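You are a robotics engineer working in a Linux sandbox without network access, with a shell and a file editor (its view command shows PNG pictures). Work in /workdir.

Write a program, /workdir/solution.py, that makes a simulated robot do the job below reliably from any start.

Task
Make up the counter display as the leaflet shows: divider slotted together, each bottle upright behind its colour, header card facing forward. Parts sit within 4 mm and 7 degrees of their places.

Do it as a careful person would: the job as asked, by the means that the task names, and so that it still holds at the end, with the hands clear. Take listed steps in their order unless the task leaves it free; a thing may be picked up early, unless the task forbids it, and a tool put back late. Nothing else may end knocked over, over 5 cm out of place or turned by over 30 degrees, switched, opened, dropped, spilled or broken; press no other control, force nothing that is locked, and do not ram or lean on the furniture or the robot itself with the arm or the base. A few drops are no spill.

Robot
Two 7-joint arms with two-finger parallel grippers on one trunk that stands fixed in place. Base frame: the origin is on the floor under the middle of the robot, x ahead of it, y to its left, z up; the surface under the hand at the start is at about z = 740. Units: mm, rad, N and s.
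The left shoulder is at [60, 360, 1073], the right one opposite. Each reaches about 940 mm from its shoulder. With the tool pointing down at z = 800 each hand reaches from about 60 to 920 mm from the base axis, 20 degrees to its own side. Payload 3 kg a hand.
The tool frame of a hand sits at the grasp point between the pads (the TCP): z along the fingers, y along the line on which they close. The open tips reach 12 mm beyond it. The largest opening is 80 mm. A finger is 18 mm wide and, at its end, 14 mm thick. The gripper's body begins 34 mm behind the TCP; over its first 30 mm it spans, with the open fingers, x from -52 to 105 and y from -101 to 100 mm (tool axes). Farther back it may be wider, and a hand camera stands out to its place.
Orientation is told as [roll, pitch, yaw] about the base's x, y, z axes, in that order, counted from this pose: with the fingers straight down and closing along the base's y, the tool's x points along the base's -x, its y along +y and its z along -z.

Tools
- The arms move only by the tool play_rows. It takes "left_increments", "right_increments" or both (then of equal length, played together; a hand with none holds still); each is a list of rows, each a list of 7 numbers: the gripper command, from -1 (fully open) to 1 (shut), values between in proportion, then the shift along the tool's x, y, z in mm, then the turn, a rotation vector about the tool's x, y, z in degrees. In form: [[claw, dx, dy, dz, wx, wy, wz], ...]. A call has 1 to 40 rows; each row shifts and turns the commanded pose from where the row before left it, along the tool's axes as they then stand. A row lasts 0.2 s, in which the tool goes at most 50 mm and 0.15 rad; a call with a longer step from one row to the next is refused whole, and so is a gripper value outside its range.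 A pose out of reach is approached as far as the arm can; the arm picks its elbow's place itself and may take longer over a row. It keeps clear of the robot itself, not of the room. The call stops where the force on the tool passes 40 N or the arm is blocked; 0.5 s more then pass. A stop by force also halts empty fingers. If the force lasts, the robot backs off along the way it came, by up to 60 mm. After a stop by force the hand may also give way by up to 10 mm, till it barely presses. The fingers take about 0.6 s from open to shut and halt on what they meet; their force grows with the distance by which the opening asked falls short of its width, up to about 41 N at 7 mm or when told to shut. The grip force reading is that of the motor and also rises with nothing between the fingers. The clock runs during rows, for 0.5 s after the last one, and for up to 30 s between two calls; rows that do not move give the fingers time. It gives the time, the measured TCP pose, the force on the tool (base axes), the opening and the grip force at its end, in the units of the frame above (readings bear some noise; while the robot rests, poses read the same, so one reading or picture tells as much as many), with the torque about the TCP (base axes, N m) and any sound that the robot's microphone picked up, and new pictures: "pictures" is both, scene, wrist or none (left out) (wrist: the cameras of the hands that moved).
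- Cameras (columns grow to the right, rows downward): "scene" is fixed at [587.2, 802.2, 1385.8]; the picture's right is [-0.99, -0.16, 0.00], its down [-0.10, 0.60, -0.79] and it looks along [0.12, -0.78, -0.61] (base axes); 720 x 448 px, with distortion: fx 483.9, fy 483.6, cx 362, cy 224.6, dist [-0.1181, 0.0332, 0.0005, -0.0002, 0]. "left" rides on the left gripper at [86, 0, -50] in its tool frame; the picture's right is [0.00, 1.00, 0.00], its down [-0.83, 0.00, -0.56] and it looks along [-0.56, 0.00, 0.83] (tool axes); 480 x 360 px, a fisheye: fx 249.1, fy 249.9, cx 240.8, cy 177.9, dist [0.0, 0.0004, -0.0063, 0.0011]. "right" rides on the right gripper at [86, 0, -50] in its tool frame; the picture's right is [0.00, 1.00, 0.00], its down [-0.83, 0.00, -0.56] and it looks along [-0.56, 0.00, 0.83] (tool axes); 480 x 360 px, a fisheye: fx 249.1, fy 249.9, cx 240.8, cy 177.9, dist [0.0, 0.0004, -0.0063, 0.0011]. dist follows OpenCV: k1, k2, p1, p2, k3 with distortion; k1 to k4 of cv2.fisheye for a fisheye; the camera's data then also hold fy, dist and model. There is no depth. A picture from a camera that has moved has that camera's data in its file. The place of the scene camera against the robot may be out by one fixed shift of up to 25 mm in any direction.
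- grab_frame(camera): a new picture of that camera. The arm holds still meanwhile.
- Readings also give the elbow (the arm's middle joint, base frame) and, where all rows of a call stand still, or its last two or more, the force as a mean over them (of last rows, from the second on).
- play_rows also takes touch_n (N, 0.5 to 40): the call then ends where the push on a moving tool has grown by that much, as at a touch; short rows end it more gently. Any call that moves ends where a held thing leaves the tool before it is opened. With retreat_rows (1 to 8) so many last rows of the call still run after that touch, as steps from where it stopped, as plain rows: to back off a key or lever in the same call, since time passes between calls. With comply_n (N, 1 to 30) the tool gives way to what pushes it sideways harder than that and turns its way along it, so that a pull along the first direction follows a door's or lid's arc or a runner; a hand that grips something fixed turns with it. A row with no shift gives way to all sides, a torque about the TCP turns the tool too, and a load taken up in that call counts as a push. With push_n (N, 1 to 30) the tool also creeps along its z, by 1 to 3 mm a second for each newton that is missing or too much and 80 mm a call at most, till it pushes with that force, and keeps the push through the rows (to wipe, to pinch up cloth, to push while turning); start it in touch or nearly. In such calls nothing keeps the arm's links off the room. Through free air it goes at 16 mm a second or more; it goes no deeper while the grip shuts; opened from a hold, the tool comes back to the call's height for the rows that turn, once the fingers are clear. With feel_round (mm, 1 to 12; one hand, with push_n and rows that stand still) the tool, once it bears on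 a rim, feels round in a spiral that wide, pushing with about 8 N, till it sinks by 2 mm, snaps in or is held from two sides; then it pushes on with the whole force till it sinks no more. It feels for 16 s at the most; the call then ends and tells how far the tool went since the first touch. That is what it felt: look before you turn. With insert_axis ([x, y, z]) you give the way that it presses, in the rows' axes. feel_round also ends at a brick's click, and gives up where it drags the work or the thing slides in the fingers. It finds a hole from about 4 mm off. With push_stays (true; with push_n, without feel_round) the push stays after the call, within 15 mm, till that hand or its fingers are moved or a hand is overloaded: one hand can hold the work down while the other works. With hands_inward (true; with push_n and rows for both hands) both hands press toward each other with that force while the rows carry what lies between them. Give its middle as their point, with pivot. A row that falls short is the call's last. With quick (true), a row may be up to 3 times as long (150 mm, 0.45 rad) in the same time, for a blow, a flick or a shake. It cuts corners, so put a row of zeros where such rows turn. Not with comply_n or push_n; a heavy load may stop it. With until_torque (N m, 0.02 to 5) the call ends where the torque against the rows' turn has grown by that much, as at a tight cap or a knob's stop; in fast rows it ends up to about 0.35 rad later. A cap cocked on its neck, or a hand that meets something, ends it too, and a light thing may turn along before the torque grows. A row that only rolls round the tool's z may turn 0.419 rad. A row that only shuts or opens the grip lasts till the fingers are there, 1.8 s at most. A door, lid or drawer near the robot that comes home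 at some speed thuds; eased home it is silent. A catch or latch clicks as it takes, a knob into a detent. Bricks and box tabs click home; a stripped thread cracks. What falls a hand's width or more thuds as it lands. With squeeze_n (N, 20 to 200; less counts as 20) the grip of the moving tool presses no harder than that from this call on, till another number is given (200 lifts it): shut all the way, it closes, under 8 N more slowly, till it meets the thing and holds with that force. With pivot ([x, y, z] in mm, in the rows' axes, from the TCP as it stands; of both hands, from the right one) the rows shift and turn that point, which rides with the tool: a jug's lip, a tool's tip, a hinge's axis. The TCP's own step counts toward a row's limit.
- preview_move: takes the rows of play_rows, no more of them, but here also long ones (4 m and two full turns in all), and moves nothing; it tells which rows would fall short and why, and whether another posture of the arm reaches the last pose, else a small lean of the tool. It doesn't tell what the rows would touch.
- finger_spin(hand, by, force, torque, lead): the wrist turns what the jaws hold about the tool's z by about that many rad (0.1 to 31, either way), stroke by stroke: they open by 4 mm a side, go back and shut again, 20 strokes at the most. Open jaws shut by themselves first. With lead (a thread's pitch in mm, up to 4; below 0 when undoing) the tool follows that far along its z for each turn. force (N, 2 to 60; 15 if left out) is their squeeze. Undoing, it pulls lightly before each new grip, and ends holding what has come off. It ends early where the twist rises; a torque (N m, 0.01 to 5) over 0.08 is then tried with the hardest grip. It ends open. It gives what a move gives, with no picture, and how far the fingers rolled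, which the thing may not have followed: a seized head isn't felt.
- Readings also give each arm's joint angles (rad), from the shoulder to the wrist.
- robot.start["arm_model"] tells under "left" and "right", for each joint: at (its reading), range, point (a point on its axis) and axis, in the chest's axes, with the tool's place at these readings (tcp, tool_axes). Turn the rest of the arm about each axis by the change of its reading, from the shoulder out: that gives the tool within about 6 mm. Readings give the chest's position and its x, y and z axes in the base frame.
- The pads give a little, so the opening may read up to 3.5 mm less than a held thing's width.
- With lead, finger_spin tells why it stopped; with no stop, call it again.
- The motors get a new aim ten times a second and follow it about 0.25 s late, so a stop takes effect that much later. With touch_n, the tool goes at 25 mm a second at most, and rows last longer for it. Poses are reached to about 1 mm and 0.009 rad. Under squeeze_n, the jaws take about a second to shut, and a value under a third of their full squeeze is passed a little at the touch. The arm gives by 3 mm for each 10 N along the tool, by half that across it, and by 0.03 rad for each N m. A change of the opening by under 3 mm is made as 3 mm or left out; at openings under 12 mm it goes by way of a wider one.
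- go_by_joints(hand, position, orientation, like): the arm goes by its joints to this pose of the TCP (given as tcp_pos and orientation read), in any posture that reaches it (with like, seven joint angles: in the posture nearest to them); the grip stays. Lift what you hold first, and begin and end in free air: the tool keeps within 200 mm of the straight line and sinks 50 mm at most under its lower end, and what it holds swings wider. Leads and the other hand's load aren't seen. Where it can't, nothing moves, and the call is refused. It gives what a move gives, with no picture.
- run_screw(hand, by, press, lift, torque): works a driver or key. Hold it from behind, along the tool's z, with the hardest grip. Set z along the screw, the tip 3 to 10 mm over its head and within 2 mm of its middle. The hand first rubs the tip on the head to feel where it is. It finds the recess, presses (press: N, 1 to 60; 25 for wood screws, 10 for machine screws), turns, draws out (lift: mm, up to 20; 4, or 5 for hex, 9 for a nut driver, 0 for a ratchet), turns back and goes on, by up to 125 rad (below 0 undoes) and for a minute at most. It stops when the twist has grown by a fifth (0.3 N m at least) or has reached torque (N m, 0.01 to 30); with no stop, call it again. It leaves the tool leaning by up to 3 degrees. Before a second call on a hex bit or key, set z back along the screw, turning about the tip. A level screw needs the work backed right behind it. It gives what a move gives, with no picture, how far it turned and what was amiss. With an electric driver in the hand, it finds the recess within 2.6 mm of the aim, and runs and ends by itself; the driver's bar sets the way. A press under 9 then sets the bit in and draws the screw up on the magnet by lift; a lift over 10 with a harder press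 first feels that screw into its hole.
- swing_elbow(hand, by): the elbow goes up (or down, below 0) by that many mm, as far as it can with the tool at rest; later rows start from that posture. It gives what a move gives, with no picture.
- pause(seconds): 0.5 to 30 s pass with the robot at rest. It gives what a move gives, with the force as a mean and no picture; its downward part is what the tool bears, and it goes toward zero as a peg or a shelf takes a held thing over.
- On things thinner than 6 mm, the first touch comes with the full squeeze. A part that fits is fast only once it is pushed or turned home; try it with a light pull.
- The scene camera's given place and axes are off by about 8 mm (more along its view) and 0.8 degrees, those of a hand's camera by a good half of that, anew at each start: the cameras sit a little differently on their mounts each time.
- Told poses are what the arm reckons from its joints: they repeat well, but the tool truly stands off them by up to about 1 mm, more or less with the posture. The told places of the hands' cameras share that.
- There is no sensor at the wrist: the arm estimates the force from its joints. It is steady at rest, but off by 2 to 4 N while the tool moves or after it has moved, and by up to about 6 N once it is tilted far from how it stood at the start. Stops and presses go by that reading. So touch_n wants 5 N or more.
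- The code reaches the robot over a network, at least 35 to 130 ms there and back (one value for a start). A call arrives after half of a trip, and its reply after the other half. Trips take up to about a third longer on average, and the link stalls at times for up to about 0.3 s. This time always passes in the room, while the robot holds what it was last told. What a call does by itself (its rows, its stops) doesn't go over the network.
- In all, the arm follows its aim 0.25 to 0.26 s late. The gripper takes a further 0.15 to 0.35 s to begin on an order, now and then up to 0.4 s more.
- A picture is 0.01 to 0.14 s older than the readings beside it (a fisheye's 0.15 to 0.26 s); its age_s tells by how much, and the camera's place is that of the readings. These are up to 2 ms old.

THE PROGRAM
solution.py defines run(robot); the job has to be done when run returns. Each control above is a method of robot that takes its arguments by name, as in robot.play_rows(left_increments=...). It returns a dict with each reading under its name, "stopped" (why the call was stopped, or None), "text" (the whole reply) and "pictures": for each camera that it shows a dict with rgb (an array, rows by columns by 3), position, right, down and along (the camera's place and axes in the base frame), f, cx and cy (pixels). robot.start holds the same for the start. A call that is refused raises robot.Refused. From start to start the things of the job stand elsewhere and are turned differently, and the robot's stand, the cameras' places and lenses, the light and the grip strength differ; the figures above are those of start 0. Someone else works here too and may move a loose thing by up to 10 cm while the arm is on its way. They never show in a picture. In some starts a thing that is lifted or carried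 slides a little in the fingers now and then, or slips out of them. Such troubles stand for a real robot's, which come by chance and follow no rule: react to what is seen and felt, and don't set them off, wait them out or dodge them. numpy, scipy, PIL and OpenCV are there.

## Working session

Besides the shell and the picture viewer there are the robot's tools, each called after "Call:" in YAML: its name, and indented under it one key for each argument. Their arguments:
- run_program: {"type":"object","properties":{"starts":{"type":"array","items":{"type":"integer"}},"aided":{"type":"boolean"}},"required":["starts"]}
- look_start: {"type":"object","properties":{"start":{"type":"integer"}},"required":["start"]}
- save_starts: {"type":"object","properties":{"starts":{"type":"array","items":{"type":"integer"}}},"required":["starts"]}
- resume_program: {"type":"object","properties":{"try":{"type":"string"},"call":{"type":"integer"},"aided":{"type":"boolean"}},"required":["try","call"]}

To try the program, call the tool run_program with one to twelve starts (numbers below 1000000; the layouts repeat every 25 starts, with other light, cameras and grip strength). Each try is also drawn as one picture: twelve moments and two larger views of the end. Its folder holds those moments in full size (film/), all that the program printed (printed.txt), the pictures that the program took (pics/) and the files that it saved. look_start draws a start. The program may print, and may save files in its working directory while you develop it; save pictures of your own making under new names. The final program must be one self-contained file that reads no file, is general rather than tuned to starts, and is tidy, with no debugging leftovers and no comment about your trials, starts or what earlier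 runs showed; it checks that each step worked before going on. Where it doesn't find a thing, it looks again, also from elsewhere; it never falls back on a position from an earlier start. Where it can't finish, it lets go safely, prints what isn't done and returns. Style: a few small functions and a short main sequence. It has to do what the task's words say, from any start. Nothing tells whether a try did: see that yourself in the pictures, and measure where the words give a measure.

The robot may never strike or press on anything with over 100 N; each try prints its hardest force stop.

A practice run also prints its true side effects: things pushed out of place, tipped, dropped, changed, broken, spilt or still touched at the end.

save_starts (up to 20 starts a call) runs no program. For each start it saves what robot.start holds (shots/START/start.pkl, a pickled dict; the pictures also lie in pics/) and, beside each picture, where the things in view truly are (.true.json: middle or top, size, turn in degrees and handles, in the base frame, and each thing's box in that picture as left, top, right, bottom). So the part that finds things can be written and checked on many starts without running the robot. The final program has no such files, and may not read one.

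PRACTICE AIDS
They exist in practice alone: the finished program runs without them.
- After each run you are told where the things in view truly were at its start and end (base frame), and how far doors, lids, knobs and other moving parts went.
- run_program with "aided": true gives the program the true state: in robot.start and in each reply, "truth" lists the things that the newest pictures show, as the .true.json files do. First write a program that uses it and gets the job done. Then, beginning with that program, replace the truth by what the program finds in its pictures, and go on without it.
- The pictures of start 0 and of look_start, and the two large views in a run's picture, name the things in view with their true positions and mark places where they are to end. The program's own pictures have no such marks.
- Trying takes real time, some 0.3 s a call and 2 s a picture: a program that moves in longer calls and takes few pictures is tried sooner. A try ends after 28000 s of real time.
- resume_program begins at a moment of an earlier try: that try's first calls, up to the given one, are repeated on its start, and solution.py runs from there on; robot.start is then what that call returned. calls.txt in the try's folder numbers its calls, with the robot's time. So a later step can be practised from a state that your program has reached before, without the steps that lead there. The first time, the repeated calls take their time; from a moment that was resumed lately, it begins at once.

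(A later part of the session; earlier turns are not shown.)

```bash
cd /workdir && cat src/p3_vision.py
```

```text
# ---------------------------------------------------------------- seeing

TABLE_GREEN = 0.893, 1.161, 0.949
HUES = {'table': (-0.095, 0.02), 'white': (0.0, 0.015), 'brown': (0.085, 0.13), 'orange': (0.10, 0.235),
        'pink': (0.13, 0.02), 'purple': (0.10, -0.11), 'blue': (-0.13, -0.18)}


def hue_of(rgb):
    red, green, blue = np.moveaxis(rgb, -1, 0)
    return np.stack([red - green, (red + green) / 2 - blue], -1) / (red + green + blue + 20)[..., None]


def white_balance(rgb):
    """The gains that take a camera's colour cast out of its pictures, going by the green of the table."""
    pixels = cv2.GaussianBlur(np.float32(rgb), (0, 0), 1.5).reshape(-1, 3)
    redness, yellowness = hue_of(pixels).T
    green = pixels[(redness < -0.03) & (yellowness > -0.06) & (pixels[:, 1] > 0.7 * np.median(pixels[:, 1]))]
    return np.float32(TABLE_GREEN / np.median(green / green.mean(1, keepdims=True), axis=0))


class View:
    """A picture of a hand's fisheye camera, with the camera's corrected pose and colours."""

    def __init__(self, picture, mount, gains, blockers):
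        self.lens = picture
        self.told = np.eye(4)
        self.told[:3] = np.transpose([picture[key] for key in ('right', 'down', 'along', 'position')])
        self.camera = self.told @ mount
        self.blockers = blockers
        self.rgb = picture['rgb'] * gains
        self.smooth = cv2.GaussianBlur(self.rgb, (0, 0), 0.6)
        hues = hue_of(self.smooth)
        self.warmth = np.tanh((hues @ np.float32([1.5, 1]) - 0.04) / 0.2)
        nearest = np.linalg.norm(hues[:, :, None] - np.float32(list(HUES.values())), axis=3).argmin(2)
        self.masks = {name: np.float32(nearest == index) for index, name in enumerate(HUES)}
        self.masks['white'] *= self.smooth.mean(2) > 0.75 * np.median(self.smooth)
        self.masks['yellow'], self.masks['orange'] = self.masks['orange'], self.masks['orange'] + self.masks['brown']
        self.unexplained = np.ones_like(self.warmth)

    def project(self, points, camera=None):
        x, y, z = apply(inverse(self.camera if camera is None else camera), points).T
        radius = np.hypot(x, y) + 1e-9
        angle = np.arctan2(radius, z)
        scale = angle * np.polyval([*self.lens['dist'][::-1], 1], np.minimum(angle, 1.3) ** 2) / radius
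        return np.c_[self.lens['cx'] + self.lens['f'] * x * scale, self.lens['cy'] + self.lens['fy'] * y * scale]

    def in_frame(self, pixels):
        rows, columns = self.rgb.shape[:2]
        inside = ((pixels > 4) & (pixels < (columns - 5, rows - 5))).all(1)
        return inside & (np.linalg.norm(pixels - (columns / 2, rows / 2), axis=1) < 0.53 * columns)

    def sees(self, points, blockers=()):
        seen = self.in_frame(self.project(points))
        for shape, place in (*self.blockers, *blockers):
            local = inverse(place)
            seen[seen] = ~shape.hides(apply(local, self.camera[:3, 3]), apply(local, points[seen]), 0.7)
        return seen

    def share(self, colour, points):
        """How many of these points, of those in the picture, show this colour (0 to 1)."""
        points = points[self.sees(points)]
        return float(sample(self.masks[colour], self.project(points)[None]).mean()) if len(points) else 0.0

    def erase(self, shape, place):
        """Leaves a thing that has been found out of later searches, so that it isn't taken for another."""
        hull = cv2.convexHull(np.int32(self.project(apply(place, shape.points)).clip(-999, 999)))
        cv2.fillConvexPoly(self.unexplained, hull, 0)
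        cv2.polylines(self.unexplained, [hull], True, 0, 5)

    def outline(self, shape, place, blockers=()):
        """The points of the shape's edges that this view shows and their directions, in the shape's frame."""
        points, tangents = shape.outline(apply(inverse(place), self.camera[:3, 3]))
        seen = self.sees(apply(place, points), blockers)
        return points[seen], tangents[seen]


def sample(image, pixels):
    pixels = pixels.astype(np.float32)
    return cv2.remap(image, pixels[..., 0], pixels[..., 1], cv2.INTER_LINEAR, borderMode=cv2.BORDER_REPLICATE)


def silhouette(view, shape, place, points, tangents):
    """Those edge points that have the shape on one side only, directed so that it is always the same side."""
    eye = apply(inverse(place), view.camera[:3, 3])
    side = np.cross(tangents, points - eye)
    side *= 0.5 / (np.linalg.norm(side, axis=1, keepdims=True) + 1e-9)
    left, right = (shape.hides(eye, eye + 9 * (points + sign * side - eye)) for sign in (1, -1))
    return points[left != right], (tangents * np.where(left, -1, 1)[:, None])[left != right]


def edge_profiles(view, shape, place, free, blockers, width, by_colour):
    """Edge strength across each visible edge point, how far each free number moves it across, and its direction.

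    With by_colour, only the border between a yellow or brown shape and its background counts.
    """
    points, tangents = view.outline(shape, place, blockers)
    if by_colour:
        points, tangents = silhouette(view, shape, place, points, tangents)
    if len(points) < 12:
        return None
    pixels = view.project(apply(place, points))
    along = view.project(apply(place, points + tangents)) - pixels
    normals = along[:, ::-1] * (1, -1) / (np.linalg.norm(along, axis=1, keepdims=True) + 1e-9)
    nudges = [view.project(apply(shifted(place, [axis], 0.1), points)) for axis in free]
    slopes = np.transpose([((nudged - pixels) * normals).sum(1) / 0.1 for nudged in nudges])
    across = pixels[:, None] + np.arange(-width - 0.5, width + 0.6, 0.25)[:, None] * normals[:, None]
    if by_colour:
        warmth = sample(view.warmth, across)
        contrast = np.maximum(warmth[:, :-4] - warmth[:, 4:], 0)
    else:
        colours = sample(view.smooth, across)
        change = uniform_filter1d(colours[:, 4:] - colours[:, :-4], 3, axis=0)
        contrast = np.linalg.norm(change, axis=2) / (np.linalg.norm(colours[:, 2:-2], axis=2) + 40)
    return contrast / (contrast + 0.1), slopes, tangents


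def shifted(place, axes, amounts):
    change = np.zeros(6)
    change[list(axes)] = amounts
    return place @ pose(*change)


def search_edges(view, shape, place, spans, blockers=(), by_colour=False):
    """The pose within the spans (a dict by axis) at which the shape's edges lie best on those of the picture."""
    width = 30
    found = edge_profiles(view, shape, place, spans, blockers, width, by_colour)
    if found is None:
        return place
    strength, slopes, _ = (each[::1 + len(found[0]) // 250] for each in found)
    strength = strength - uniform_filter1d(strength, 29, axis=1)
    limits = np.array(list(spans.values()), float)
    steps = np.maximum(1 / (np.percentile(np.abs(slopes), 80, axis=0) + 1e-6), limits / 14)
    trials = grid(*(np.arange(-count, count + 1) for count in limits // steps)) * steps
    columns = np.clip(np.rint((trials @ slopes.T + width) * 4).astype(int), 0, 8 * width)
    return shifted(place, spans, trials[strength[np.arange(len(slopes)), columns].sum(1).argmax()])


def fit(view, shape, place, free, blockers=(), by_colour=False):
    """Fits the free numbers of the pose to the picture. Gives the pose and the share of edges that match."""
    for tolerance in (8, 6, 4, 2, 1) if by_colour else (1.2, 0.9, 0.7, 0.5, 0.5):
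        width = int(2 + 2 * tolerance)
        found = edge_profiles(view, shape, place, free, blockers, width, by_colour)
        if found is None:
            return place, 0.0
        strength, slopes, _ = found
        offsets = np.arange(1 - 4 * width, 4 * width) / 4
        before, here, after = strength[:, :-2], strength[:, 1:-1], strength[:, 2:]
        appeal = here * (here >= before) * (here > after) * np.exp(-0.5 * (offsets / (2 * tolerance)) ** 2)
        best = np.arange(len(here)), appeal.argmax(1)
        error = offsets[best[1]] + ((after - before) / (8 * (2 * here - before - after) + 1e-9))[best].clip(-0.2, 0.2)
        weighted = slopes.T * appeal[best] / (1 + (error / tolerance) ** 2)
        place = shifted(place, free, np.linalg.solve(weighted @ slopes + 0.02 * np.eye(len(free)), weighted @ error))
    return place, float(np.mean((np.abs(error) < 0.9) & (appeal[best] > 0.15)))


def best(results):
    """Of several (pose, quality) pairs, the one of the highest quality."""
    return max(results, key=lambda result: result[1])


def agreement(view, shape, place, blockers):
    """How well the picture bears out a yellow or brown thing at this pose, along its worse direction (0 to 1)."""
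    shares = []
    for by_colour in (False, True):
        found = edge_profiles(view, shape, place, [X], blockers, 4, by_colour)
        if found is None:
            return 0.0
        strength, _, tangents = found
        near, far = strength[:, 11:22].max(1), strength.max(1) * 0.8 if by_colour else strength[:, [10, 22]].mean(1)
        matched = near > np.maximum(far, 0.2)
        shares.append(min((matched[along].sum() + 2) / (along.sum() + 4) for along in np.abs(tangents.T[:2]) > 0.9))
    return float(np.mean(shares))


def calibrate(sightings, box):
    """The camera's mounting error and the box's pose that best explain the sightings, and the mean misfit in pixels.

    A sighting is a view, points of the box and the pixels at which that view shows them.
    """
    def misfit(guess):
        mount, place = pose(*guess[:6]), pose(*guess[6:8], TABLE, yaw=guess[8])
        errors = [view.project(apply(place, points), view.told @ mount) - pixels for view, points, pixels in sightings]
        return np.r_[np.concatenate(errors).ravel(), guess[:3] * 0.4, guess[3:6] * 4]

    result = least_squares(misfit, np.r_[np.zeros(6), numbers(box)[[X, Y, YAW]]], loss='cauchy', f_scale=0.5)
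    return pose(*result.x[:6]), pose(*result.x[6:8], TABLE, yaw=result.x[8]), float(np.abs(result.fun).mean())


def sharpest_line(views, lines):
    """Of these lines of points on the table's plane, 1 mm apart, the one across which the colour changes most."""
    points, total = lines.reshape(-1, 3), 0
    for view in views:
        colours = sample(view.smooth, view.project(points).reshape(len(lines), -1, 2))
        seen = view.sees(points).reshape(len(lines), -1)
        change = np.linalg.norm(colours[4:] - colours[:-4], axis=2) / (colours[4:].mean(2) + 30) * seen[4:] * seen[:-4]
        total += (change / (change + 0.1)).sum(1)
    return lines[2 + (total - uniform_filter1d(total, 41)).argmax()]


def table_corner(views, front, left):
    """The x of the table's front edge and the y of its left end, which lie beyond these."""
    x = sharpest_line(views, grid(np.arange(-220, 10), np.arange(-400, 500, 15), [TABLE]).reshape(230, -1, 3) + (front, 0, 0))[0, 0]
    lines = grid(x + np.arange(10, 400, 10), left + np.arange(130, 450), [TABLE]).reshape(-1, 320, 3).swapaxes(0, 1)
    return x, sharpest_line(views, lines)[0, 1]


class CardSearch:
    """Finds a card in any pose: where the views show an even face in its colours, edges round it and other colours beyond.

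    The poses are those of the card's middle.
    """

    def __init__(self, views, shape):
        self.views, self.shape, self.half_size = views, shape, shape.high.max(0) * (1, 0, 0.5)
        self.random, self.maps = np.random.default_rng(0), []
        for view in views:
            colours = np.dstack([view.masks[colour] for colour in ('brown', 'yellow', 'white')])
            slope = np.linalg.norm(np.gradient(view.smooth, axis=(0, 1)), axis=(0, 3)) / (view.smooth.mean(2) + 20)
            evidence = np.dstack([np.where(colours, 0.3 + 0.7 * view.unexplained[..., None], -1), slope / (slope + 0.1)])
            in_frame = view.in_frame(grid(*map(np.arange, slope.shape))[:, ::-1]).reshape(*slope.shape, 1)
            self.maps.append(cv2.GaussianBlur(np.float32(evidence * in_frame), (0, 0), 0.8))

    def pattern(self, margin):
        """Points of the card, and the weight of each map at each, as seen from the back and from the front."""
        face = grid(np.linspace(-1, 1, 7), [0], (-1, -0.5, 0, 0.75, 1) if self.shape is HEADER else (-1, 0, 1))
        rim = np.r_[grid(np.linspace(-0.8, 0.8, 5), [0], (-1, 1)), grid((-1, 1), [0], np.linspace(-0.7, 0.7, 3))]
        points = np.r_[face * (self.half_size - margin), rim * (self.half_size + margin), rim * self.half_size]
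        counts = len(face), len(rim), len(rim)
        for_colour, for_edge = (np.repeat(np.divide(each, counts), counts) for each in ((1, -0.5, 0), (-0.8, 0, 0.8)))
        printed = (self.shape is HEADER) * np.where(points[:, 2] < 25, 1, 2)
        return points, np.array([np.c_[np.eye(3)[colours] * for_colour[:, None], for_edge] for colours in (0 * printed, printed)])

    def scores(self, places, margin):
        local, weights = self.pattern(margin)
        points, total = local @ places[:, :3, :3].swapaxes(1, 2) + places[:, None, :3, 3], 0
        for view, evidence in zip(self.views, self.maps):
            shows_front = ((places[:, :3, 3] - view.camera[:3, 3]) * places[:, :3, 1]).sum(1) > 0
            seen = sample(evidence, view.project(points.reshape(-1, 3)).reshape(len(places), -1, 2))
            total += (seen * weights[shows_front.astype(int)]).sum((1, 2))
        return total / len(self.views) - np.maximum(TABLE - margin - points[..., 2].min(1), 0) / 50

    def climb(self, places, margins):
        """The best pose that ever smaller random changes of these lead to, and its score."""
        for margin in margins:
            places = places[self.scores(places, margin).argsort()[-3 * margin ** 2:]]
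            for _ in range(30):
                trials = np.repeat(places, 8, 0)
                steps = self.random.normal(size=(len(trials), 6)) * self.random.uniform(0, margin, (len(trials), 1))
                steps[::8] = 0
                trials[:, :3, 3] += steps[:, :3]
                trials[:, :3, :3] = trials[:, :3, :3] @ Rotation.from_rotvec(steps[:, 3:] / self.half_size[[2, 0, 0]]).as_matrix()
                places = trials[self.scores(trials, margin).reshape(-1, 8).argmax(1) + np.arange(0, len(trials), 8)]
        return best(zip(places, self.scores(places, margins[-1])))

    def around(self, point, radius):
        """The best pose within this distance of a point, and its score."""
        middles = grid(*(np.linspace(each - radius, each + radius, 42) for each in point[:2]), TABLE + np.arange(2, 130, 9))
        shown = sum(sample(evidence, view.project(middles)[None])[0, :, :1 + (self.shape is HEADER)].max(1)
                    for view, evidence in zip(self.views, self.maps))
        places = np.tile(np.eye(4), (30000, 1, 1))
        places[:, :3, 3] = self.random.choice(middles[shown.argsort()[-1000:]], len(places))
        places[:, :3, :3] = Rotation.random(len(places), self.random).as_matrix()
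        return self.climb(places, (9, 6, 4, 2))


class Plan:
    """The colours that the views show over a patch of the table, as maps by colour and height."""

    def __init__(self, views, low, high, step):
        self.views, self.step = views, step
        self.xs, self.ys = (np.arange(a, b, step) for a, b in zip(low, high))
        self.pixels, self.voices, self.maps = {}, {}, {}

    def layer(self, colour, height):
        if height not in self.pixels:
            points = grid(self.xs, self.ys, [TABLE + height])
            self.pixels[height] = [view.project(points).reshape(len(self.xs), -1, 2) for view in self.views]
            self.voices[height] = np.array([sample(view.unexplained, pixels) * view.sees(points).reshape(len(self.xs), -1)
                                            for view, pixels in zip(self.views, self.pixels[height])])
        if (colour, height) not in self.maps:
            voices = self.voices[height]
            votes = voices * [sample(view.masks['table' if colour == 'clear' else colour], pixels)
                              for view, pixels in zip(self.views, self.pixels[height])]
            self.maps[colour, height] = (np.maximum(votes.max(0), 0.7 - voices.sum(0)) if colour == 'clear' else
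                                         votes.sum(0) / np.maximum(voices.sum(0), min(len(self.views), 1.5)))
        return self.maps[colour, height]

    def scores(self, pattern, yaw):
        """How well the pattern, a list of (colour, weight, points at one height), fits at each place."""
        total = 0
        for colour, weight, points in pattern:
            cells = np.rint(apply(pose(yaw=yaw), points)[:, :2] / self.step).astype(int)
            half = np.abs(cells).max()
            kernel = np.zeros((2 * half + 1, 2 * half + 1), np.float32)
            np.add.at(kernel, tuple((cells + half).T), weight / len(cells))
            total += cv2.filter2D(self.layer(colour, points[0, 2]), -1, kernel, borderType=cv2.BORDER_CONSTANT)
        margin = int(30 / self.step)
        return np.pad(total[margin:-margin, margin:-margin], margin)

    def best(self, pattern, yaws):
        """The pose on the table at which the pattern fits best, and its score."""
        scores = np.array([self.scores(pattern, yaw) for yaw in yaws])
        turn, row, column = np.unravel_index(scores.argmax(), scores.shape)
        return pose(self.xs[row], self.ys[column], TABLE, yaw=yaws[turn]), float(scores.max())

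    def around(self, points, radius):
        return KDTree(points[:, :2]).query(grid(self.xs, self.ys))[0].reshape(len(self.xs), -1) < radius

    def bottles(self, yaws, misses):
        """The bottles on the patch that stand or lie at these yaws, as (colour, pose), the clearest first.

        Poses at which a closer look has found none count less.
        """
        kinds = [(colour, standing_pattern(colour), 0, pose()) for colour in BOTTLE_COLOURS]
        kinds += [(colour, lying_pattern(colour), yaw, LYING) for colour in BOTTLE_COLOURS for yaw in yaws]
        scores, found = np.array([self.scores(pattern, yaw) for _, pattern, yaw, _ in kinds]), []
        standing, lying = np.split(scores, [len(BOTTLE_COLOURS)])
        standing += np.where(standing > 1.08, 0.15, -0.15)
        for miss in misses:
            (standing if is_upright(miss) else lying)[:, self.around(apply(miss, [(0, 0, 57)]), 30)] -= 0.2
        while scores.max() > 1:
            kind, row, column = np.unravel_index(scores.argmax(), scores.shape)
            colour, _, yaw, posture = kinds[kind]
            place = pose(self.xs[row], self.ys[column], TABLE, yaw=yaw) @ posture
            log('  seen', colour, apply(place, (0, 0, 57))[:2], yaw if posture is LYING else '', float(scores.max()))  #D
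            found.append((colour, place))
            scores[:, self.around(apply(place, grid([0], [0], [15, 57, 90])), 38)] = 0
        return found

    def fixtures(self):
        """Points on the large things that hide the table in every view, such as the leaflet, which leans back."""
        hidden = cv2.medianBlur(np.uint8(self.layer('clear', 0) < 0.5), 7)
        hidden = cv2.morphologyEx(hidden, cv2.MORPH_OPEN, np.ones((55 // self.step, 115 // self.step), np.uint8))
        depth = (hidden * np.cumsum(hidden, 0) * self.step).ravel()
        return np.c_[grid(self.xs, self.ys), TABLE + 10 + 1.6 * depth][(depth > 0) & (depth < 160)][::3]
```

```bash
cd /workdir && cat src/p4_arm.py; cat ed.py
```

```text
# ---------------------------------------------------------------- moving

UPPER_ARM, FOREARM = 327, 393


class Unfinished(Exception):
    """A step that could not be done."""


class Setback(Exception):
    """Something that calls for another attempt at a step."""


class Arm:
    """One arm with its gripper, its camera and what it holds."""

    def __init__(self, robot, side):
        self.robot, self.side, self.other = robot, side, None
        self.outward = 1 if side == 'left' else -1
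        self.shoulder = np.array([60, 360 * self.outward, 1073])
        self.aside = pose(400, 500 * self.outward, 1060)
        self.mount, self.gains = np.eye(4), white_balance(robot.start['pictures'][side]['rgb'])
        self.claw = -1.0
        self.load = self.in_hand = None
        self.glances = itertools.cycle((0, 30, -30))
        self.read(robot.start)
        self.aim = self.last_held = self.pose

    def read(self, reply):
        self.pose = pose(*reply[self.side + '_tcp_pos'], *np.degrees(reply[self.side + '_orientation']))
        self.gap = reply[self.side + '_finger_gap']
        self.is_blocked = bool(reply.get('stopped')) or np.linalg.norm(reply[self.side + '_ft_force']) > 15

    def bearing(self, hands):
        return np.degrees(np.arctan2(hands[..., 1, 3] - self.shoulder[1], hands[..., 0, 3] - self.shoulder[0]))

    def twist(self, hands):
        """How far the wrist is turned from the middle of its range at these hand poses."""
        return wrap(heading(hands) - self.bearing(hands) + 45 * self.outward)

    def wrist(self, hands):
        """Where the forearm ends at these hand poses: behind the hand and off its axis, toward the shoulder."""
        axis = hands[..., :3, 2]
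        to_shoulder = self.shoulder - hands[..., :3, 3]
        radial = to_shoulder - (to_shoulder * axis).sum(-1, keepdims=True) * axis
        return hands[..., :3, 3] + 207 * axis + 88 * radial / np.linalg.norm(radial, axis=-1, keepdims=True)

    def bend(self, hands):
        """How far the hand points inward of the forearm at these poses, with the elbow on top."""
        x, y, z = np.moveaxis(self.wrist(hands) - self.shoulder, -1, 0)
        level, direct = np.hypot(x, y), np.sqrt(x * x + y * y + z * z)
        at_wrist = np.arccos(np.minimum((direct ** 2 + FOREARM ** 2 - UPPER_ARM ** 2) / (2 * direct * FOREARM), 1))
        lean = np.arctan2(-(hands[..., 0, 2] * x + hands[..., 1, 2] * y) / level, hands[..., 2, 2])
        return 78 + np.degrees(np.arctan2(z, level) - at_wrist - lean)

    def strain(self, hands, margin=0):
        """How far these hand poses lie beyond the arm's comfortable reach, twist and bend (0 where they don't)."""
        stretch = np.linalg.norm(self.wrist(hands) - self.shoulder, axis=-1)
        excesses = stretch + margin - 700, np.abs(self.twist(hands)) - 155, -28 - self.bend(hands)
        return np.maximum(excesses, 0).sum(0)

    def within_reach(self, hand):
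        """The nearest pose to this one that the arm takes comfortably."""
        hand = hand.copy()
        for _ in range(150):
            twist = self.twist(hand)
            hand[:3, :3] = pose(yaw=np.clip(twist, -154, 154) - twist)[:3, :3] @ hand[:3, :3]
            if np.linalg.norm(self.wrist(hand) - self.shoulder) <= 700:
                break
            hand[:2, 3] += (self.shoulder[:2] - hand[:2, 3]) * 0.004
        return hand

    def way(self, start, end, step):
        """Poses from start to end, with the wrist turning the way round that its range allows."""
        def parts(hand):
            lean = Rotation.from_matrix((hand @ pose(yaw=-heading(hand)))[:3, :3]).as_rotvec(degrees=True)
            return np.r_[hand[:3, 3], lean[:2], self.twist(hand) + self.bearing(hand) - 45 * self.outward]

        def whole(x, y, z, about_x, about_y, yaw):
            lean = Rotation.from_rotvec([about_x, about_y, 0], degrees=True).as_matrix()
            hand = pose(x, y, z, yaw=yaw)
            hand[:3, :3] = lean @ hand[:3, :3]
            return hand

        first, last = parts(start), parts(end)
        count = max(np.linalg.norm((last - first)[:3]) / step, np.abs(last - first)[3:].sum() / min(8, step / 2), 1)
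        return [whole(*each) for each in np.linspace(first, last, int(np.ceil(count)) + 1)[1:]]

    def is_at(self, hand):
        return np.abs(numbers(inverse(hand) @ self.pose) * (1, 1, 1, 3, 3, 3)).max() < 3.5

    def move(self, *targets, step=40, **options):
        """Moves through the targets in straight lines. Tells whether it got there without a stop."""
        path = [self.aim]
        for target in targets:
            path += self.way(path[-1], target, step)
        for first in range(0, len(path) - 1, 40):
            piece, rows = path[first:first + 41], []
            for before, after in zip(piece, piece[1:]):
                change = inverse(before) @ after
                turn = Rotation.from_matrix(change[:3, :3]).as_rotvec(degrees=True)
                rows.append([self.claw, *(np.r_[change[:3, 3], turn] * (-1, 1, -1, -1, 1, -1)).tolist()])
            reply = self.robot.play_rows(**{self.side + '_increments': rows}, **options)
            self.read(reply)
            error = numbers(inverse(piece[-1]) @ self.pose)
            astray = bool(reply['stopped']) or not self.is_at(piece[-1])
            self.aim = self.pose if astray else piece[-1] @ pose(*0.25 * error)
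            log(' ', self.side[0], numbers(piece[-1]), 'e', error, 'g', self.gap, 'F', reply[self.side + '_ft_force'], reply['stopped'] or ('ASTRAY' if astray else ''))  #D
            if self.load:
                self.last_held = self.other.last_held = self.pose
            if self.load and self.claw == 1 and self.gap < 0.8:
                self.load = None
                raise Setback(f'something slipped out of the {self.side} hand')
            if astray:
                return False
        return True

    def go(self, *targets, step=40):
        """A move through free air, which has to arrive."""
        if not self.move(*targets, step=step):
            nearest = np.argmin([apart(target, self.pose) for target in targets])
            if self.is_blocked or not self.move(*targets[nearest:], step=step):
                raise Setback(f'the {self.side} arm is held up')

    def open(self, gap, **options):
        if self.claw != 1 - gap / 40:
            self.claw = 1 - gap / 40
            self.move(self.aim, **options)

    def rise(self, height, step=40):
        if self.aim[2, 3] < height - 2:
            self.go(self.within_reach(at_height(self.aim, height)), step=step)

    def get_ready(self, gap):
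        """Opens the empty hand so far, once it is above everything on the table."""
        self.rise(990)
        self.open(gap)

    def is_near(self, target):
        """Whether the target lies just about straight above or below the hand."""
        offset = np.abs(target - self.aim)
        return offset[:2, 3].max() < 8 and offset[:3, :3].max() < 0.1

    def swing(self, hand):
        """Goes by the joints to a pose high over the table, so that the elbow comes back to its place on top."""
        posture = -self.outward * self.bearing(hand), 20, 0, 105, 0, 70, self.outward * self.twist(hand) - 45
        with contextlib.suppress(self.robot.Refused):
            self.read(self.robot.go_by_joints(hand=self.side, position=hand[:3, 3].tolist(),
                                              orientation=np.radians(numbers(hand)[3:]).tolist(),
                                              like=np.radians(posture).tolist()))
            self.aim = self.pose
        log(' ', self.side[0], 'swing', numbers(hand), 'e', numbers(inverse(hand) @ self.pose), '' if self.is_at(hand) else 'MISSED')  #D
        if not self.is_at(hand):
            self.go(hand)

    def travel(self, target):
        """Goes up, over everything on the table, and down to the target, with the other arm out of the way."""
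        if target is not self.aside:
            self.other.park()
        height, step = 1035 if self.load is HEADER else 990, 30 if self.load else 40
        above = self.within_reach(at_height(target, max(height, target[2, 3])))
        if not self.is_near(target):
            self.rise(height, step)
            if self.load:
                self.go(above, step=step)
            else:
                self.swing(above)
        if not self.is_at(target):
            self.go(target, step=step)

    def park(self):
        if apart(self.pose, self.aside) > 10:
            self.travel(self.aside)

    def look(self):
        self.robot.pause(seconds=0.5)
        picture = self.robot.grab_frame(camera=self.side)['pictures'][self.side]
        return View(picture, self.mount, self.gains, [(hand_in_view(self.gap), self.pose)])

    def carried(self):
        return [(self.load, self.pose @ self.in_hand)] if self.load else []

    def holding(self, place):
        """The hand pose at which the load has this pose."""
        return place @ inverse(self.in_hand)


def sub(f,a,b,cnt=1):
    f='/workdir/src/'+f; s=open(f).read(); assert a in s,(f,a); open(f,'w').write(s.replace(a,b,cnt))
def cut(f,a,b,new):
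    f='/workdir/src/'+f; s=open(f).read(); i=s.index(a); j=s.index(b,i) if b else len(s); open(f,'w').write(s[:i]+new+s[j:])
P1,P2,P3,P4,P5,P6,P7='p1_geom.py p2_shapes.py p3_vision.py p4_arm.py p5_plan.py p6_find.py p7_job.py'.split()
```

```bash
cd /workdir && cat src/p5_plan.py
```

```text
# ---------------------------------------------------------------- what is where

class Holder:
    """The box or the stand: its pose, and the poses in its frame of the parts that are in it."""

    def __init__(self, name, shape, pattern, room=None, grips=(), thickness=3):
        self.name, self.shape, self.pattern = name, shape, pattern
        self.room, self.grips, self.thickness = room, grips, thickness
        self.place = self.home = self.settled = None
        self.parts, self.shifted = {}, False

    def contents(self, but=None):
        return [(CARDS.get(name, BOTTLE), self.place @ local) for name, local in self.parts.items() if name != but]

    def things(self, but=None):
        return [(self.shape, self.place)] * (self is not but) + self.contents(but)


class Bottle:
    def __init__(self, colour, place):
        self.colour, self.place = colour, place

    def middle(self):
        return self.place @ pose(z=57)


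class Scene:
    """What is known of the table."""

    def __init__(self):
        self.box = Holder('box', BOX, BOX_PATTERN, BOX_ROOM, WALL_GRIPS)
        self.stand = Holder('stand', STAND, STAND_PATTERN, STAND_ROOM, RIB_GRIPS, 19)
        self.slots = {name: pose(0, y, 8) for name, y in zip(CARDS, SLOTS)}
        self.stand.parts = dict(self.slots)
        self.bottles, self.misses, self.tried_grips, self.handled, self.homes = [], [], [], set(), {}
        self.labels = self.spots = self.edge = self.end = None
        self.fixtures = np.empty((0, 3))
        self.bounds = (280, -640), (1060, 660)

    def missing(self, colour):
        """How many bottles of this colour are neither in the box nor known to be on the table."""
        known = [self.labels[cell[1]] for cell in self.box.parts if cell not in CARDS]
        known += [bottle.colour for bottle in self.bottles]
        return (len(ROWS) if colour in COLOURS else 1) - known.count(colour)

    def inset(self, points):
        """How far these points lie within the table's front edge and left end."""
        return np.minimum(points[..., 0] - self.edge, self.end - points[..., 1])

    def loose(self, but=None):
        return [(BOTTLE, bottle.place) for bottle in self.bottles if bottle is not but]

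    def things(self, but=None):
        """Everything as (shape, pose) pairs, but for one holder, part or bottle."""
        return self.box.things(but) + self.stand.things(but) + self.loose(but)

    def obstacles(self, but=None):
        return np.r_[cloud(self.things(but)), self.fixtures]

    def surroundings(self, holder):
        """The obstacles that stay when the box or the stand is slid."""
        return np.r_[cloud((self.stand if holder is self.box else self.box).things() + self.loose()), self.fixtures]

    def solids(self):
        """The obstacles, with points all over their faces too."""
        return np.concatenate([self.obstacles(), *(apply(place, shape.filling()) for shape, place in self.things()
                                                   if shape is not BOTTLE)])


def cloud(things):
    """Points that stand for these (shape, pose) pairs as obstacles."""
    return np.concatenate([np.empty((0, 3)), *(apply(place, shape.points[::1 if shape is BOTTLE else 5])
                                               for shape, place in things)])


def crowding(room, places, obstacles):
    """How deep the obstacle points reach into the room at each of these poses."""
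    centres = places[..., :2, 3].reshape(-1, 2)
    near = obstacles[((obstacles[:, :2] > centres.min(0) - 190) & (obstacles[:, :2] < centres.max(0) + 190)).all(1)]
    local = (near - places[..., None, :3, 3]) @ places[..., :3, :3]
    return room.depth(local).max(-1, initial=0)


def trouble(arm, hands, obstacles, lift=0, margin=0, room=HAND_ROOM):
    """0 for hand poses that the arm reaches, also that much higher, without touching anything."""
    hands = np.asarray(hands)
    low_enough = obstacles[obstacles[:, 2] > hands[..., 2, 3].min() - 60]
    wrist_room = np.linalg.norm(low_enough - arm.wrist(hands)[..., None, :], axis=-1).min(-1, initial=200)
    return (np.maximum(arm.strain(hands, margin), arm.strain(pose(z=lift) @ hands, margin))
            + crowding(room, hands, low_enough) + np.maximum(70 * (2 - hands[..., 2, 2]) - wrist_room, 0))


def facing(arm, place):
    """This place, turned along the arm's bearing."""
    return pose(*place[:3, 3], yaw=arm.bearing(place))


def low_way(arm, scene, target):
    """Hand poses that take the load to above the target, rising no sooner and no higher than the things in its way ask."""
    obstacles, room, height = scene.obstacles(), LOAD_ROOMS[arm.load], arm.aim[2, 3]
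    level, way = np.array([arm.aim, *arm.way(arm.aim, at_height(target, height), 25)]), []
    for index in range(1, len(level)):
        for needed in np.arange(height, 1090, 8):
            ahead = np.array([at_height(hand, needed) for hand in level[index - 1:index + 2]])
            loads = ahead @ arm.in_hand
            if (min(apply(load, room.points)[:, 2].min() for load in loads) > TABLE - 6
                    and crowding(HAND_ROOM, ahead, obstacles).max() == crowding(room, loads, obstacles).max() == 0):
                break
        if index == len(level) - 1:
            needed = max(needed, target[2, 3])
        if needed > height + 1:
            way += [at_height(level[index - 1], each) for each in (height, needed)[index == 1:]]
            height = needed
    return [arm.within_reach(hand) for hand in (*way, at_height(level[-1], height))]


def open_spot(arm, scene, hands=None, turns=(-100,)):
    """A pose for the held card on the nearest open table, and one from which the other hand's camera faces it there.

    The hand needs room at these poses in the card's frame, or else all along the card.
    """
    helper, shape, obstacles = arm.other, arm.load, scene.obstacles()
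    hands = np.array(hands or [pose(x, 0, 32) for x in (-shape.half_length, 0, shape.half_length)])
    lack = shape.half_length + 60 - np.minimum(KDTree(obstacles[:, :2]).query(scene.spots)[0], scene.inset(scene.spots))
    costs = np.linalg.norm(scene.spots - (arm.aim @ arm.in_hand)[:2, 3], axis=1) + 6 * np.maximum(lack, 0)
    found, least = None, np.inf
    for index, turn in itertools.product(costs.argsort(), turns):
        if costs[index] >= least:
            break
        sight = facing(helper, pose(*scene.spots[index], TABLE))
        place, eye = sight @ pose(yaw=turn), sight @ pose(-250, 0, 260, pitch=-30)
        cost = costs[index] + 100 * (helper.strain(eye) + trouble(arm, place @ hands, obstacles, 210).max())
        if cost < least:
            found, least = (place, eye), cost
    return found


def holds(shape):
    """Where a card can be gripped, as (pose with z pointing out of it, its size from there, the thickness gripped).

    That is over any edge, or from a face across a strip's width. The header's front has to face the usual way.
    """
    x, z = shape.half_length, shape.height / 2
    sides = [(pose(pitch=pitch), x, z, 3) for pitch in (0, 180)] + [(pose(pitch=pitch), z - 5, x, 3) for pitch in (90, -90)]
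    sides += [(pose(roll=roll), x, 1.5, shape.height) for roll in (90, -90) if shape is not HEADER]
    return [(pose(z=z) @ turn @ pose(share * along, 0, out, yaw=yaw), 2 * out, thickness) for turn, along, out, thickness in sides
            for share in np.linspace(-0.8, 0.8, 7) for yaw in ((0,) if shape is HEADER else (0, 180))]


def hook(hold, size, thickness, depth, roll, pitch):
    """The opening and the hand poses that put a finger under a card's edge and raise the card into line with the hand."""
    gap = min(thickness + 13 + 4 * round(1.15 * depth * np.tan(np.radians(abs(roll))) / 4), 80)
    aside, far_edge = np.sign(roll) * (gap - thickness - 6) / 2, hold @ pose(z=-size)
    return gap, np.array([far_edge @ pose(roll=roll * (1 - rest)) @ pose(z=size) @ pose(roll=roll * rest)
                          @ pose(0, -aside * rest, 12 - depth, pitch=pitch) for rest in np.linspace(1, 0, 7 if roll else 1)])


def lies_flat(shape, place):
    return apply(place, shape.points)[:, 2].max() < TABLE + 9


def laid_flat(place):
    """The frame on the table under the middle of a strip that lies flat at this pose."""
    return pose(*apply(place, (0, 0, 29))[:2], TABLE, yaw=numbers(place)[YAW])


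def pinch_grip(arm, scene, shape, place):
    """A hand pose across a strip that lies flat, clear of its notches, for which there is room, or None."""
    offsets = (-21, -28) if shape is SHORT else (22, -22, -67)
    hands = laid_flat(place) @ np.array([pose(yaw=turn) @ pose(x, 0, 12) for x in offsets for turn in (0, 180)])
    troubles = trouble(arm, hands, scene.solids(), 60, room=close_room(76, 0))
    log('pinch', troubles)  #D
    return hands[troubles.argmin()] if troubles.min() == 0 else None


def loose_grip(arm, scene, shape, place):
    """The best untried way to take a card that has fallen: the opening, the hand's way, its hold and the thickness gripped.

    A card that lies flat needs room for a whole fingertip under it.
    """
    obstacles, card, options = scene.solids(), apply(place, shape.filling(4)), []
    depths, pitches = ((22,), [0]) if lies_flat(shape, place) else ((22, 14, 8), np.arange(-45, 46, 15))
    for (hold, size, thickness), depth in itertools.product(holds(shape), depths):
        up, off_centre = (place @ hold)[2, :3], np.linalg.norm(hold[:3, 3] - (0, 0, shape.height / 2))
        for roll, pitch in grid(np.arange(-70, 71, 10) if thickness == 3 else [0], pitches):
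            r, p = np.radians([roll, pitch])
            upright = up[0] * np.sin(p) + (up[2] * np.cos(r) - up[1] * np.sin(r)) * np.cos(p)
            if upright > 0.65 and roll * up[1] <= 0 and depth * np.cos(r) > 7.5 + 3 * abs(np.sin(r)):
                drawback = (roll / 40) ** 2 + (pitch / 50) ** 2 + 3 * (1 - upright) + 20 / depth + off_centre / 50
                options.append((drawback, hold, size, thickness, depth, roll, pitch))
    for _, hold, size, thickness, depth, roll, pitch in sorted(options, key=lambda option: option[0]):
        gap, way = hook(place @ hold, size, thickness, depth, roll, pitch)
        room = close_room(gap, 0)
        hand = apply(way[0], room.points)
        if (not ((scene.inset(hand) > -4) & (hand[:, 2] < TABLE)).any()
                and all(apart(way[0], tried) > 12 for tried in scene.tried_grips)
                and crowding(close_room(gap, gap - 2), way[0], card) == 0
                and trouble(arm, way[[0, -1]], obstacles, 60, room=room).max() == 0):
            return gap, way, hold @ pose(z=12 - depth, pitch=pitch), thickness
    return None


def routes_to_edge(scene, start):
    """Ways from a point to the table's front edge or left end, as (x, y, turn) in even steps, the shortest first."""
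    def line(first, last):
        return np.linspace(first, last, int(np.linalg.norm((last - first) * (1, 1, 2)) / 20) + 2)[1:]

    front, left, start, turns = scene.edge + 35, scene.end - 35, np.r_[start, 0], (0, 22, -22, 45)
    goals = np.r_[grid([front], np.arange(left - 90, -300, -40), turns), grid(np.arange(front + 90, 860, 40), [left], turns)]
    bends = start + grid((0, -100), (0, 100, -100, 200, -200), [0])
    return sorted((np.r_[[start], line(start, bend), line(bend, goal)]
                   for bend in bends if scene.inset(bend) > 35 or (bend == start).all() for goal in goals), key=len)


def presses(arm, shape, place, obstacles, room):
    """The hand poses that can press on a lying card, the best first: upright on its middle, else aslant and nearer an edge."""
    x, z = max(shape.half_length - 40, 0), shape.height / 2
    options = grid(np.unique([-x, 0, x]), (-45, 0, 45) if shape is HEADER else [0], (0, 20, 35), range(0, 360, 30))
    hands = np.array([pose(*apply(place, (along, 0, z + up))) @ pose(z=14, yaw=yaw) @ pose(pitch=lean)
                      for along, up, lean, yaw in options])
    hands = hands[(np.hypot(*options.T[:2]) + 2 * options[:, 2] + np.abs(arm.twist(hands)) / 10).argsort()]
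    return hands[trouble(arm, hands, obstacles, 60, room=room) == 0]


def drag_way(arm, scene, shape, place, gap):
    """The hand's way for dragging a lying card the first stretch toward an edge where it can be gripped, or None."""
    obstacles, middle, hand_room = scene.obstacles(), apply(place, (0, 0, shape.height / 2)), close_room(gap + 8, 0)
    room = Blocks((-shape.half_length - 6, shape.half_length + 6, -90, 90, -6, shape.height + 6))
    centred, hands = pose(*-middle) @ place, pose(*-middle) @ presses(arm, shape, place, obstacles, hand_room)

    @functools.cache
    def will_do(x, y, turn):
        end = pose(x, y, middle[2], yaw=turn) @ centred
        return shape is not HEADER or not lies_flat(shape, place) or loose_grip(arm, scene, shape, end) is not None

    for route in routes_to_edge(scene, middle[:2]) if len(hands) and abs(place[2, 1]) > 0.8 else ():
        moves = np.array([pose(x, y, middle[2], yaw=turn) for x, y, turn in route])
        squeezed = crowding(room, moves @ centred, obstacles)
        if squeezed.max() < squeezed[0] + 3 and squeezed[-1] == 0 and will_do(*route[-1]):
            ways = moves[:12] @ hands[:, None]
            for way in ways[arm.strain(ways).max(1) == 0][:10]:
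                if np.ptp(arm.twist(way)) < 180 and trouble(arm, way, obstacles, 60, room=hand_room).max() == 0:
                    log('drag', route[[0, min(len(route), 12) - 1, -1]], numbers(way[0]))  #D
                    return way
    return None


def card_places(name):
    """The poses in the box that will do for this card."""
    return [PLACES[name]] if name == 'header' else [PLACES[name], PLACES[name] @ pose(yaw=180)]


def cell_places(row, column):
    """The poses of a bottle in a cell that put the fingers between its neighbours, the camera in front first."""
    return [pose(COLUMNS[column], ROWS[row], FLOOR, yaw=yaw) for yaw in (45, 135, -45, -135)]


def entries(shape, places):
    """For each of these poses in the box, the hand poses that put a thing there: at the end, and tipped on the way in."""
    pitch = 4 * np.sign(GRIPS[shape][0, 3])
    stages = pose(), pose(z=30, pitch=pitch), pose(z=30, pitch=-pitch * (shape is SHORT))
    return np.array([[place @ stage @ GRIPS[shape] for stage in stages] for place in places])


def easiest(arm, scene, shape, places):
    """Of these poses in the box, the one at which the hand has the most reach and room."""
    troubles = trouble(arm, scene.box.place @ entries(shape, places), scene.surroundings(scene.box), 120).max(1)
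    return places[(troubles + np.arange(len(places)) / 100).argmin()]


def jobs_at_box(scene, left, right):
    """For each arm, the hand poses in the box's frame that it still needs, as groups of equally good choices."""
    cards = [entries(CARDS[name], (card_places(name) * 2)[:2]) for name in CARDS if name not in scene.box.parts]
    cells = [entries(BOTTLE, cell_places(row, column)[:2])[:, :1] for row in (0, 1) for column in (0, 3)]
    return (left, np.array(cards)), (right, np.array(cells))


def between(start, end, count=7):
    first, last = numbers(start), numbers(end)
    last[YAW] = first[YAW] + wrap(last[YAW] - first[YAW])
    return np.array([pose(*each) for each in np.linspace(first, last, count)])


def is_clear(holder, way, obstacles):
    squeezed = crowding(holder.room, way, obstacles)
    return squeezed.max() <= squeezed[0] + 1


def sliding_grip(arms, holder, way, obstacles):
    """An arm and a grip by which the box or the stand can be slid along this way, or None."""
    tall = cloud([thing for thing in holder.contents() if thing[0] is HEADER])
    for grip, arm in itertools.product(holder.grips, arms):
        hands = way @ grip
        if (np.ptp(arm.twist(hands)) < 180 and arm.strain(hands).max() == crowding(HAND_ROOM, hands[0], tall) == 0
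                and trouble(arm, hands, obstacles, 130).max() == 0):
            return arm, grip
    return None


def hemming(holder, places, card):
    """How much nearer than the hand needs it the box or the stand is, at these poses, to the points of a fallen card."""
    return np.maximum(holder.room.depth((card - places[..., None, :3, 3]) @ places[..., :3, :3]).max(-1) + 85, 0)


def plan_retreat(arm, scene, holder, card):
    """How the arm can slide the box or the stand away from a fallen card: the goal and the grip, or None."""
    turns = (0, -20, 20, -40, 40) if holder is scene.box else (0, -12, 12)
    moves = grid(np.arange(-120, 81, 20), np.arange(-160, 161, 20), turns)
    goals = np.array([pose(x, y) @ holder.place @ pose(yaw=turn) for x, y, turn in moves])
    costs = hemming(holder, goals, card) + (np.hypot(*moves.T[:2]) + np.abs(moves[:, 2])) / 8
    before, obstacles = hemming(holder, holder.place, card), scene.surroundings(holder)
    outline = apply(inverse(holder.place), cloud(holder.things()))
    for goal in goals[costs.argsort()[:(costs < before - 12).sum()]]:
        way = between(holder.place, goal)
        if (hemming(holder, way, card).max() < before + 2 and scene.inset(apply(goal, outline)).min() > 5
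                and is_clear(holder, way, obstacles) and (found := sliding_grip([arm], holder, way, np.r_[obstacles, card]))):
            log('retreat', holder.name, wrap(heading(goal) - heading(holder.place)), (goal - holder.place)[:2, 3], before, hemming(holder, goal, card))  #D
            return goal, found[1]
    return None


def plan_box(scene, left, right, obstacles):
    """The least move of the box after which both arms have reach and room to fill it.

    Gives the trouble that remains, the box's pose, and the arm and grip that slide it there (none: it stays).
    """
    needs, free = jobs_at_box(scene, left, right), [arm for arm in (left, right) if not arm.load]
    start = scene.box.place
    x, y, _, _, _, yaw = numbers(start)

    def remaining(box):
        return (sum(trouble(arm, box @ hands, obstacles, 120, 6).max(2).min(1).max() for arm, hands in needs)
                + max(5 - scene.inset(apply(box, BOX.points[::20])).min(), 0))

    best, least = (start, ()), remaining(start) - 4
    moves = grid(np.arange(-260, 21, 10), np.arange(-200, 201, 10), np.arange(-90, 91, 15))
    efforts = (np.hypot(*moves.T[:2]) + 0.8 * np.abs(moves[:, 2])) / 40
    for effort, (dx, dy, turn) in zip(np.sort(efforts), moves[efforts.argsort()]):
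        if effort >= least:
            break
        if max(np.hypot(x + dx - arm.shoulder[0], y + dy - arm.shoulder[1]) for arm in (left, right)) > 800:
            continue
        box = pose(x + dx, y + dy, TABLE, yaw=yaw + turn)
        if effort + sum(arm.strain(box @ hands, 6).max(2).min(1).max() for arm, hands in needs) < least:
            cost, way = effort + remaining(box), between(start, box)
            if cost < least and is_clear(scene.box, way, obstacles) and (drag := sliding_grip(free, scene.box, way, obstacles)):
                best, least = (box, drag), cost
    log('plan', numbers(best[0] @ inverse(pose(x, y, TABLE)))[5] - yaw, (best[0] - start)[:2, 3], remaining(best[0]))  #D
    return remaining(best[0]), *best


def plan_stand(stand, left):
    """Where the stand has to be, drawn along its length, for the left arm to reach all that is in it."""
    grips = np.array([place @ GRIPS[HEADER] for place in (pose(0, SLOTS[4], 8), HEADER_ASIDE)])
    for pull in (0, *range(20, 220, 10)):
        place = stand.place @ pose(y=-pull)
        if left.strain(pose(z=120) @ place @ grips).max() <= (0 if pull else 5):
            break
    return place


def cap_grip(lean):
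    """The hand on a bottle's cap, leaning so far from its axis, with the fingertips clear of the bottle's shoulder."""
    angle = np.radians(abs(lean))
    return pose(z=81.5 + 12 * np.cos(angle) + 9 * np.sin(angle), pitch=lean)


def bottle_grip(arm, place, obstacles):
    """The best hand pose for a bottle at this pose, and its drawback: 0 for the best kind of grip without trouble.

    A standing bottle is best taken from above; for a far one the hand leans toward the robot. A lying one is best
    taken aslant from its tip, since it can then be stood up at once, and else from above, leaning clear of its neighbours.
    """
    if is_upright(place):
        options = [(2 * (lean > 0) + lean / 100, facing(arm, place) @ pose(yaw=turn) @ cap_grip(lean))
                   for lean in range(0, 45, 5)
                   for turn in ((180, 165, 195, 150, 210) if lean else (0, 30, -30, 60, -60, 90, -90))]
    else:
        aslant = pose(z=1.5) @ place @ cap_grip(-45)
        options = [(2 * (abs(arm.twist(aslant)) > 110), aslant)]
        for z, turn, roll, pitch in grid([50, 25, 90], [0, 180], [0, 18, -18], [0, 25]):
            hand = place @ pose(z=z, pitch=-90) @ pose(roll=roll, pitch=pitch, yaw=turn) @ pose(z=0.4 * abs(roll))
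            options.append((1 + (abs(roll) + pitch) / 50, hand))
    drawbacks, hands = map(np.array, zip(*options))
    drawbacks = drawbacks + trouble(arm, hands, obstacles, 50, 0 if is_upright(place) else 20)
    return hands[drawbacks.argmin()], drawbacks.min()


def resting_places(arm, spot):
    """The poses on a spot that the load can be given: upright if the hold allows, else lying."""
    spot = facing(arm, pose(*spot, TABLE))
    if arm.in_hand[2, 2] > 0.5:
        return [spot @ pose(yaw=turn) for turn in (heading(arm.aim) - arm.bearing(arm.aim), 0, 180)]
    return [spot @ pose(yaw=turn) @ (LYING if arm.load is BOTTLE else FLAT) for turn in (135, 100, 60, 20, -30, 180)]


def free_place(arm, scene, near, keep_from):
    """Where to put the load down, so that the hand has room now and the right hand easily takes a bottle later."""
    obstacles, right = scene.obstacles(), min(arm, arm.other, key=lambda each: each.outward)
    footprints = KDTree(obstacles[:, :2])
    distances = np.array([np.linalg.norm(scene.spots - place[:2, 3], axis=1) for place in (near, *keep_from)])
    costs = distances[0] + 6 * np.maximum(220 - distances[1:], 0).sum(0)
    found, least = None, np.inf
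    for index in costs.argsort():
        for place in resting_places(arm, scene.spots[index]) if costs[index] < least else ():
            if (footprints.query(apply(place, arm.load.points)[:, :2])[0].min() > 25
                    and trouble(arm, arm.holding(place), obstacles, 50) == 0):
                cost = costs[index] + (2000 * bottle_grip(right, place, obstacles)[1] if arm.load is BOTTLE else 0)
                if cost < least:
                    found, least = place, cost
    if found is None:
        raise Unfinished('there is no free spot on the table')
    return found
```

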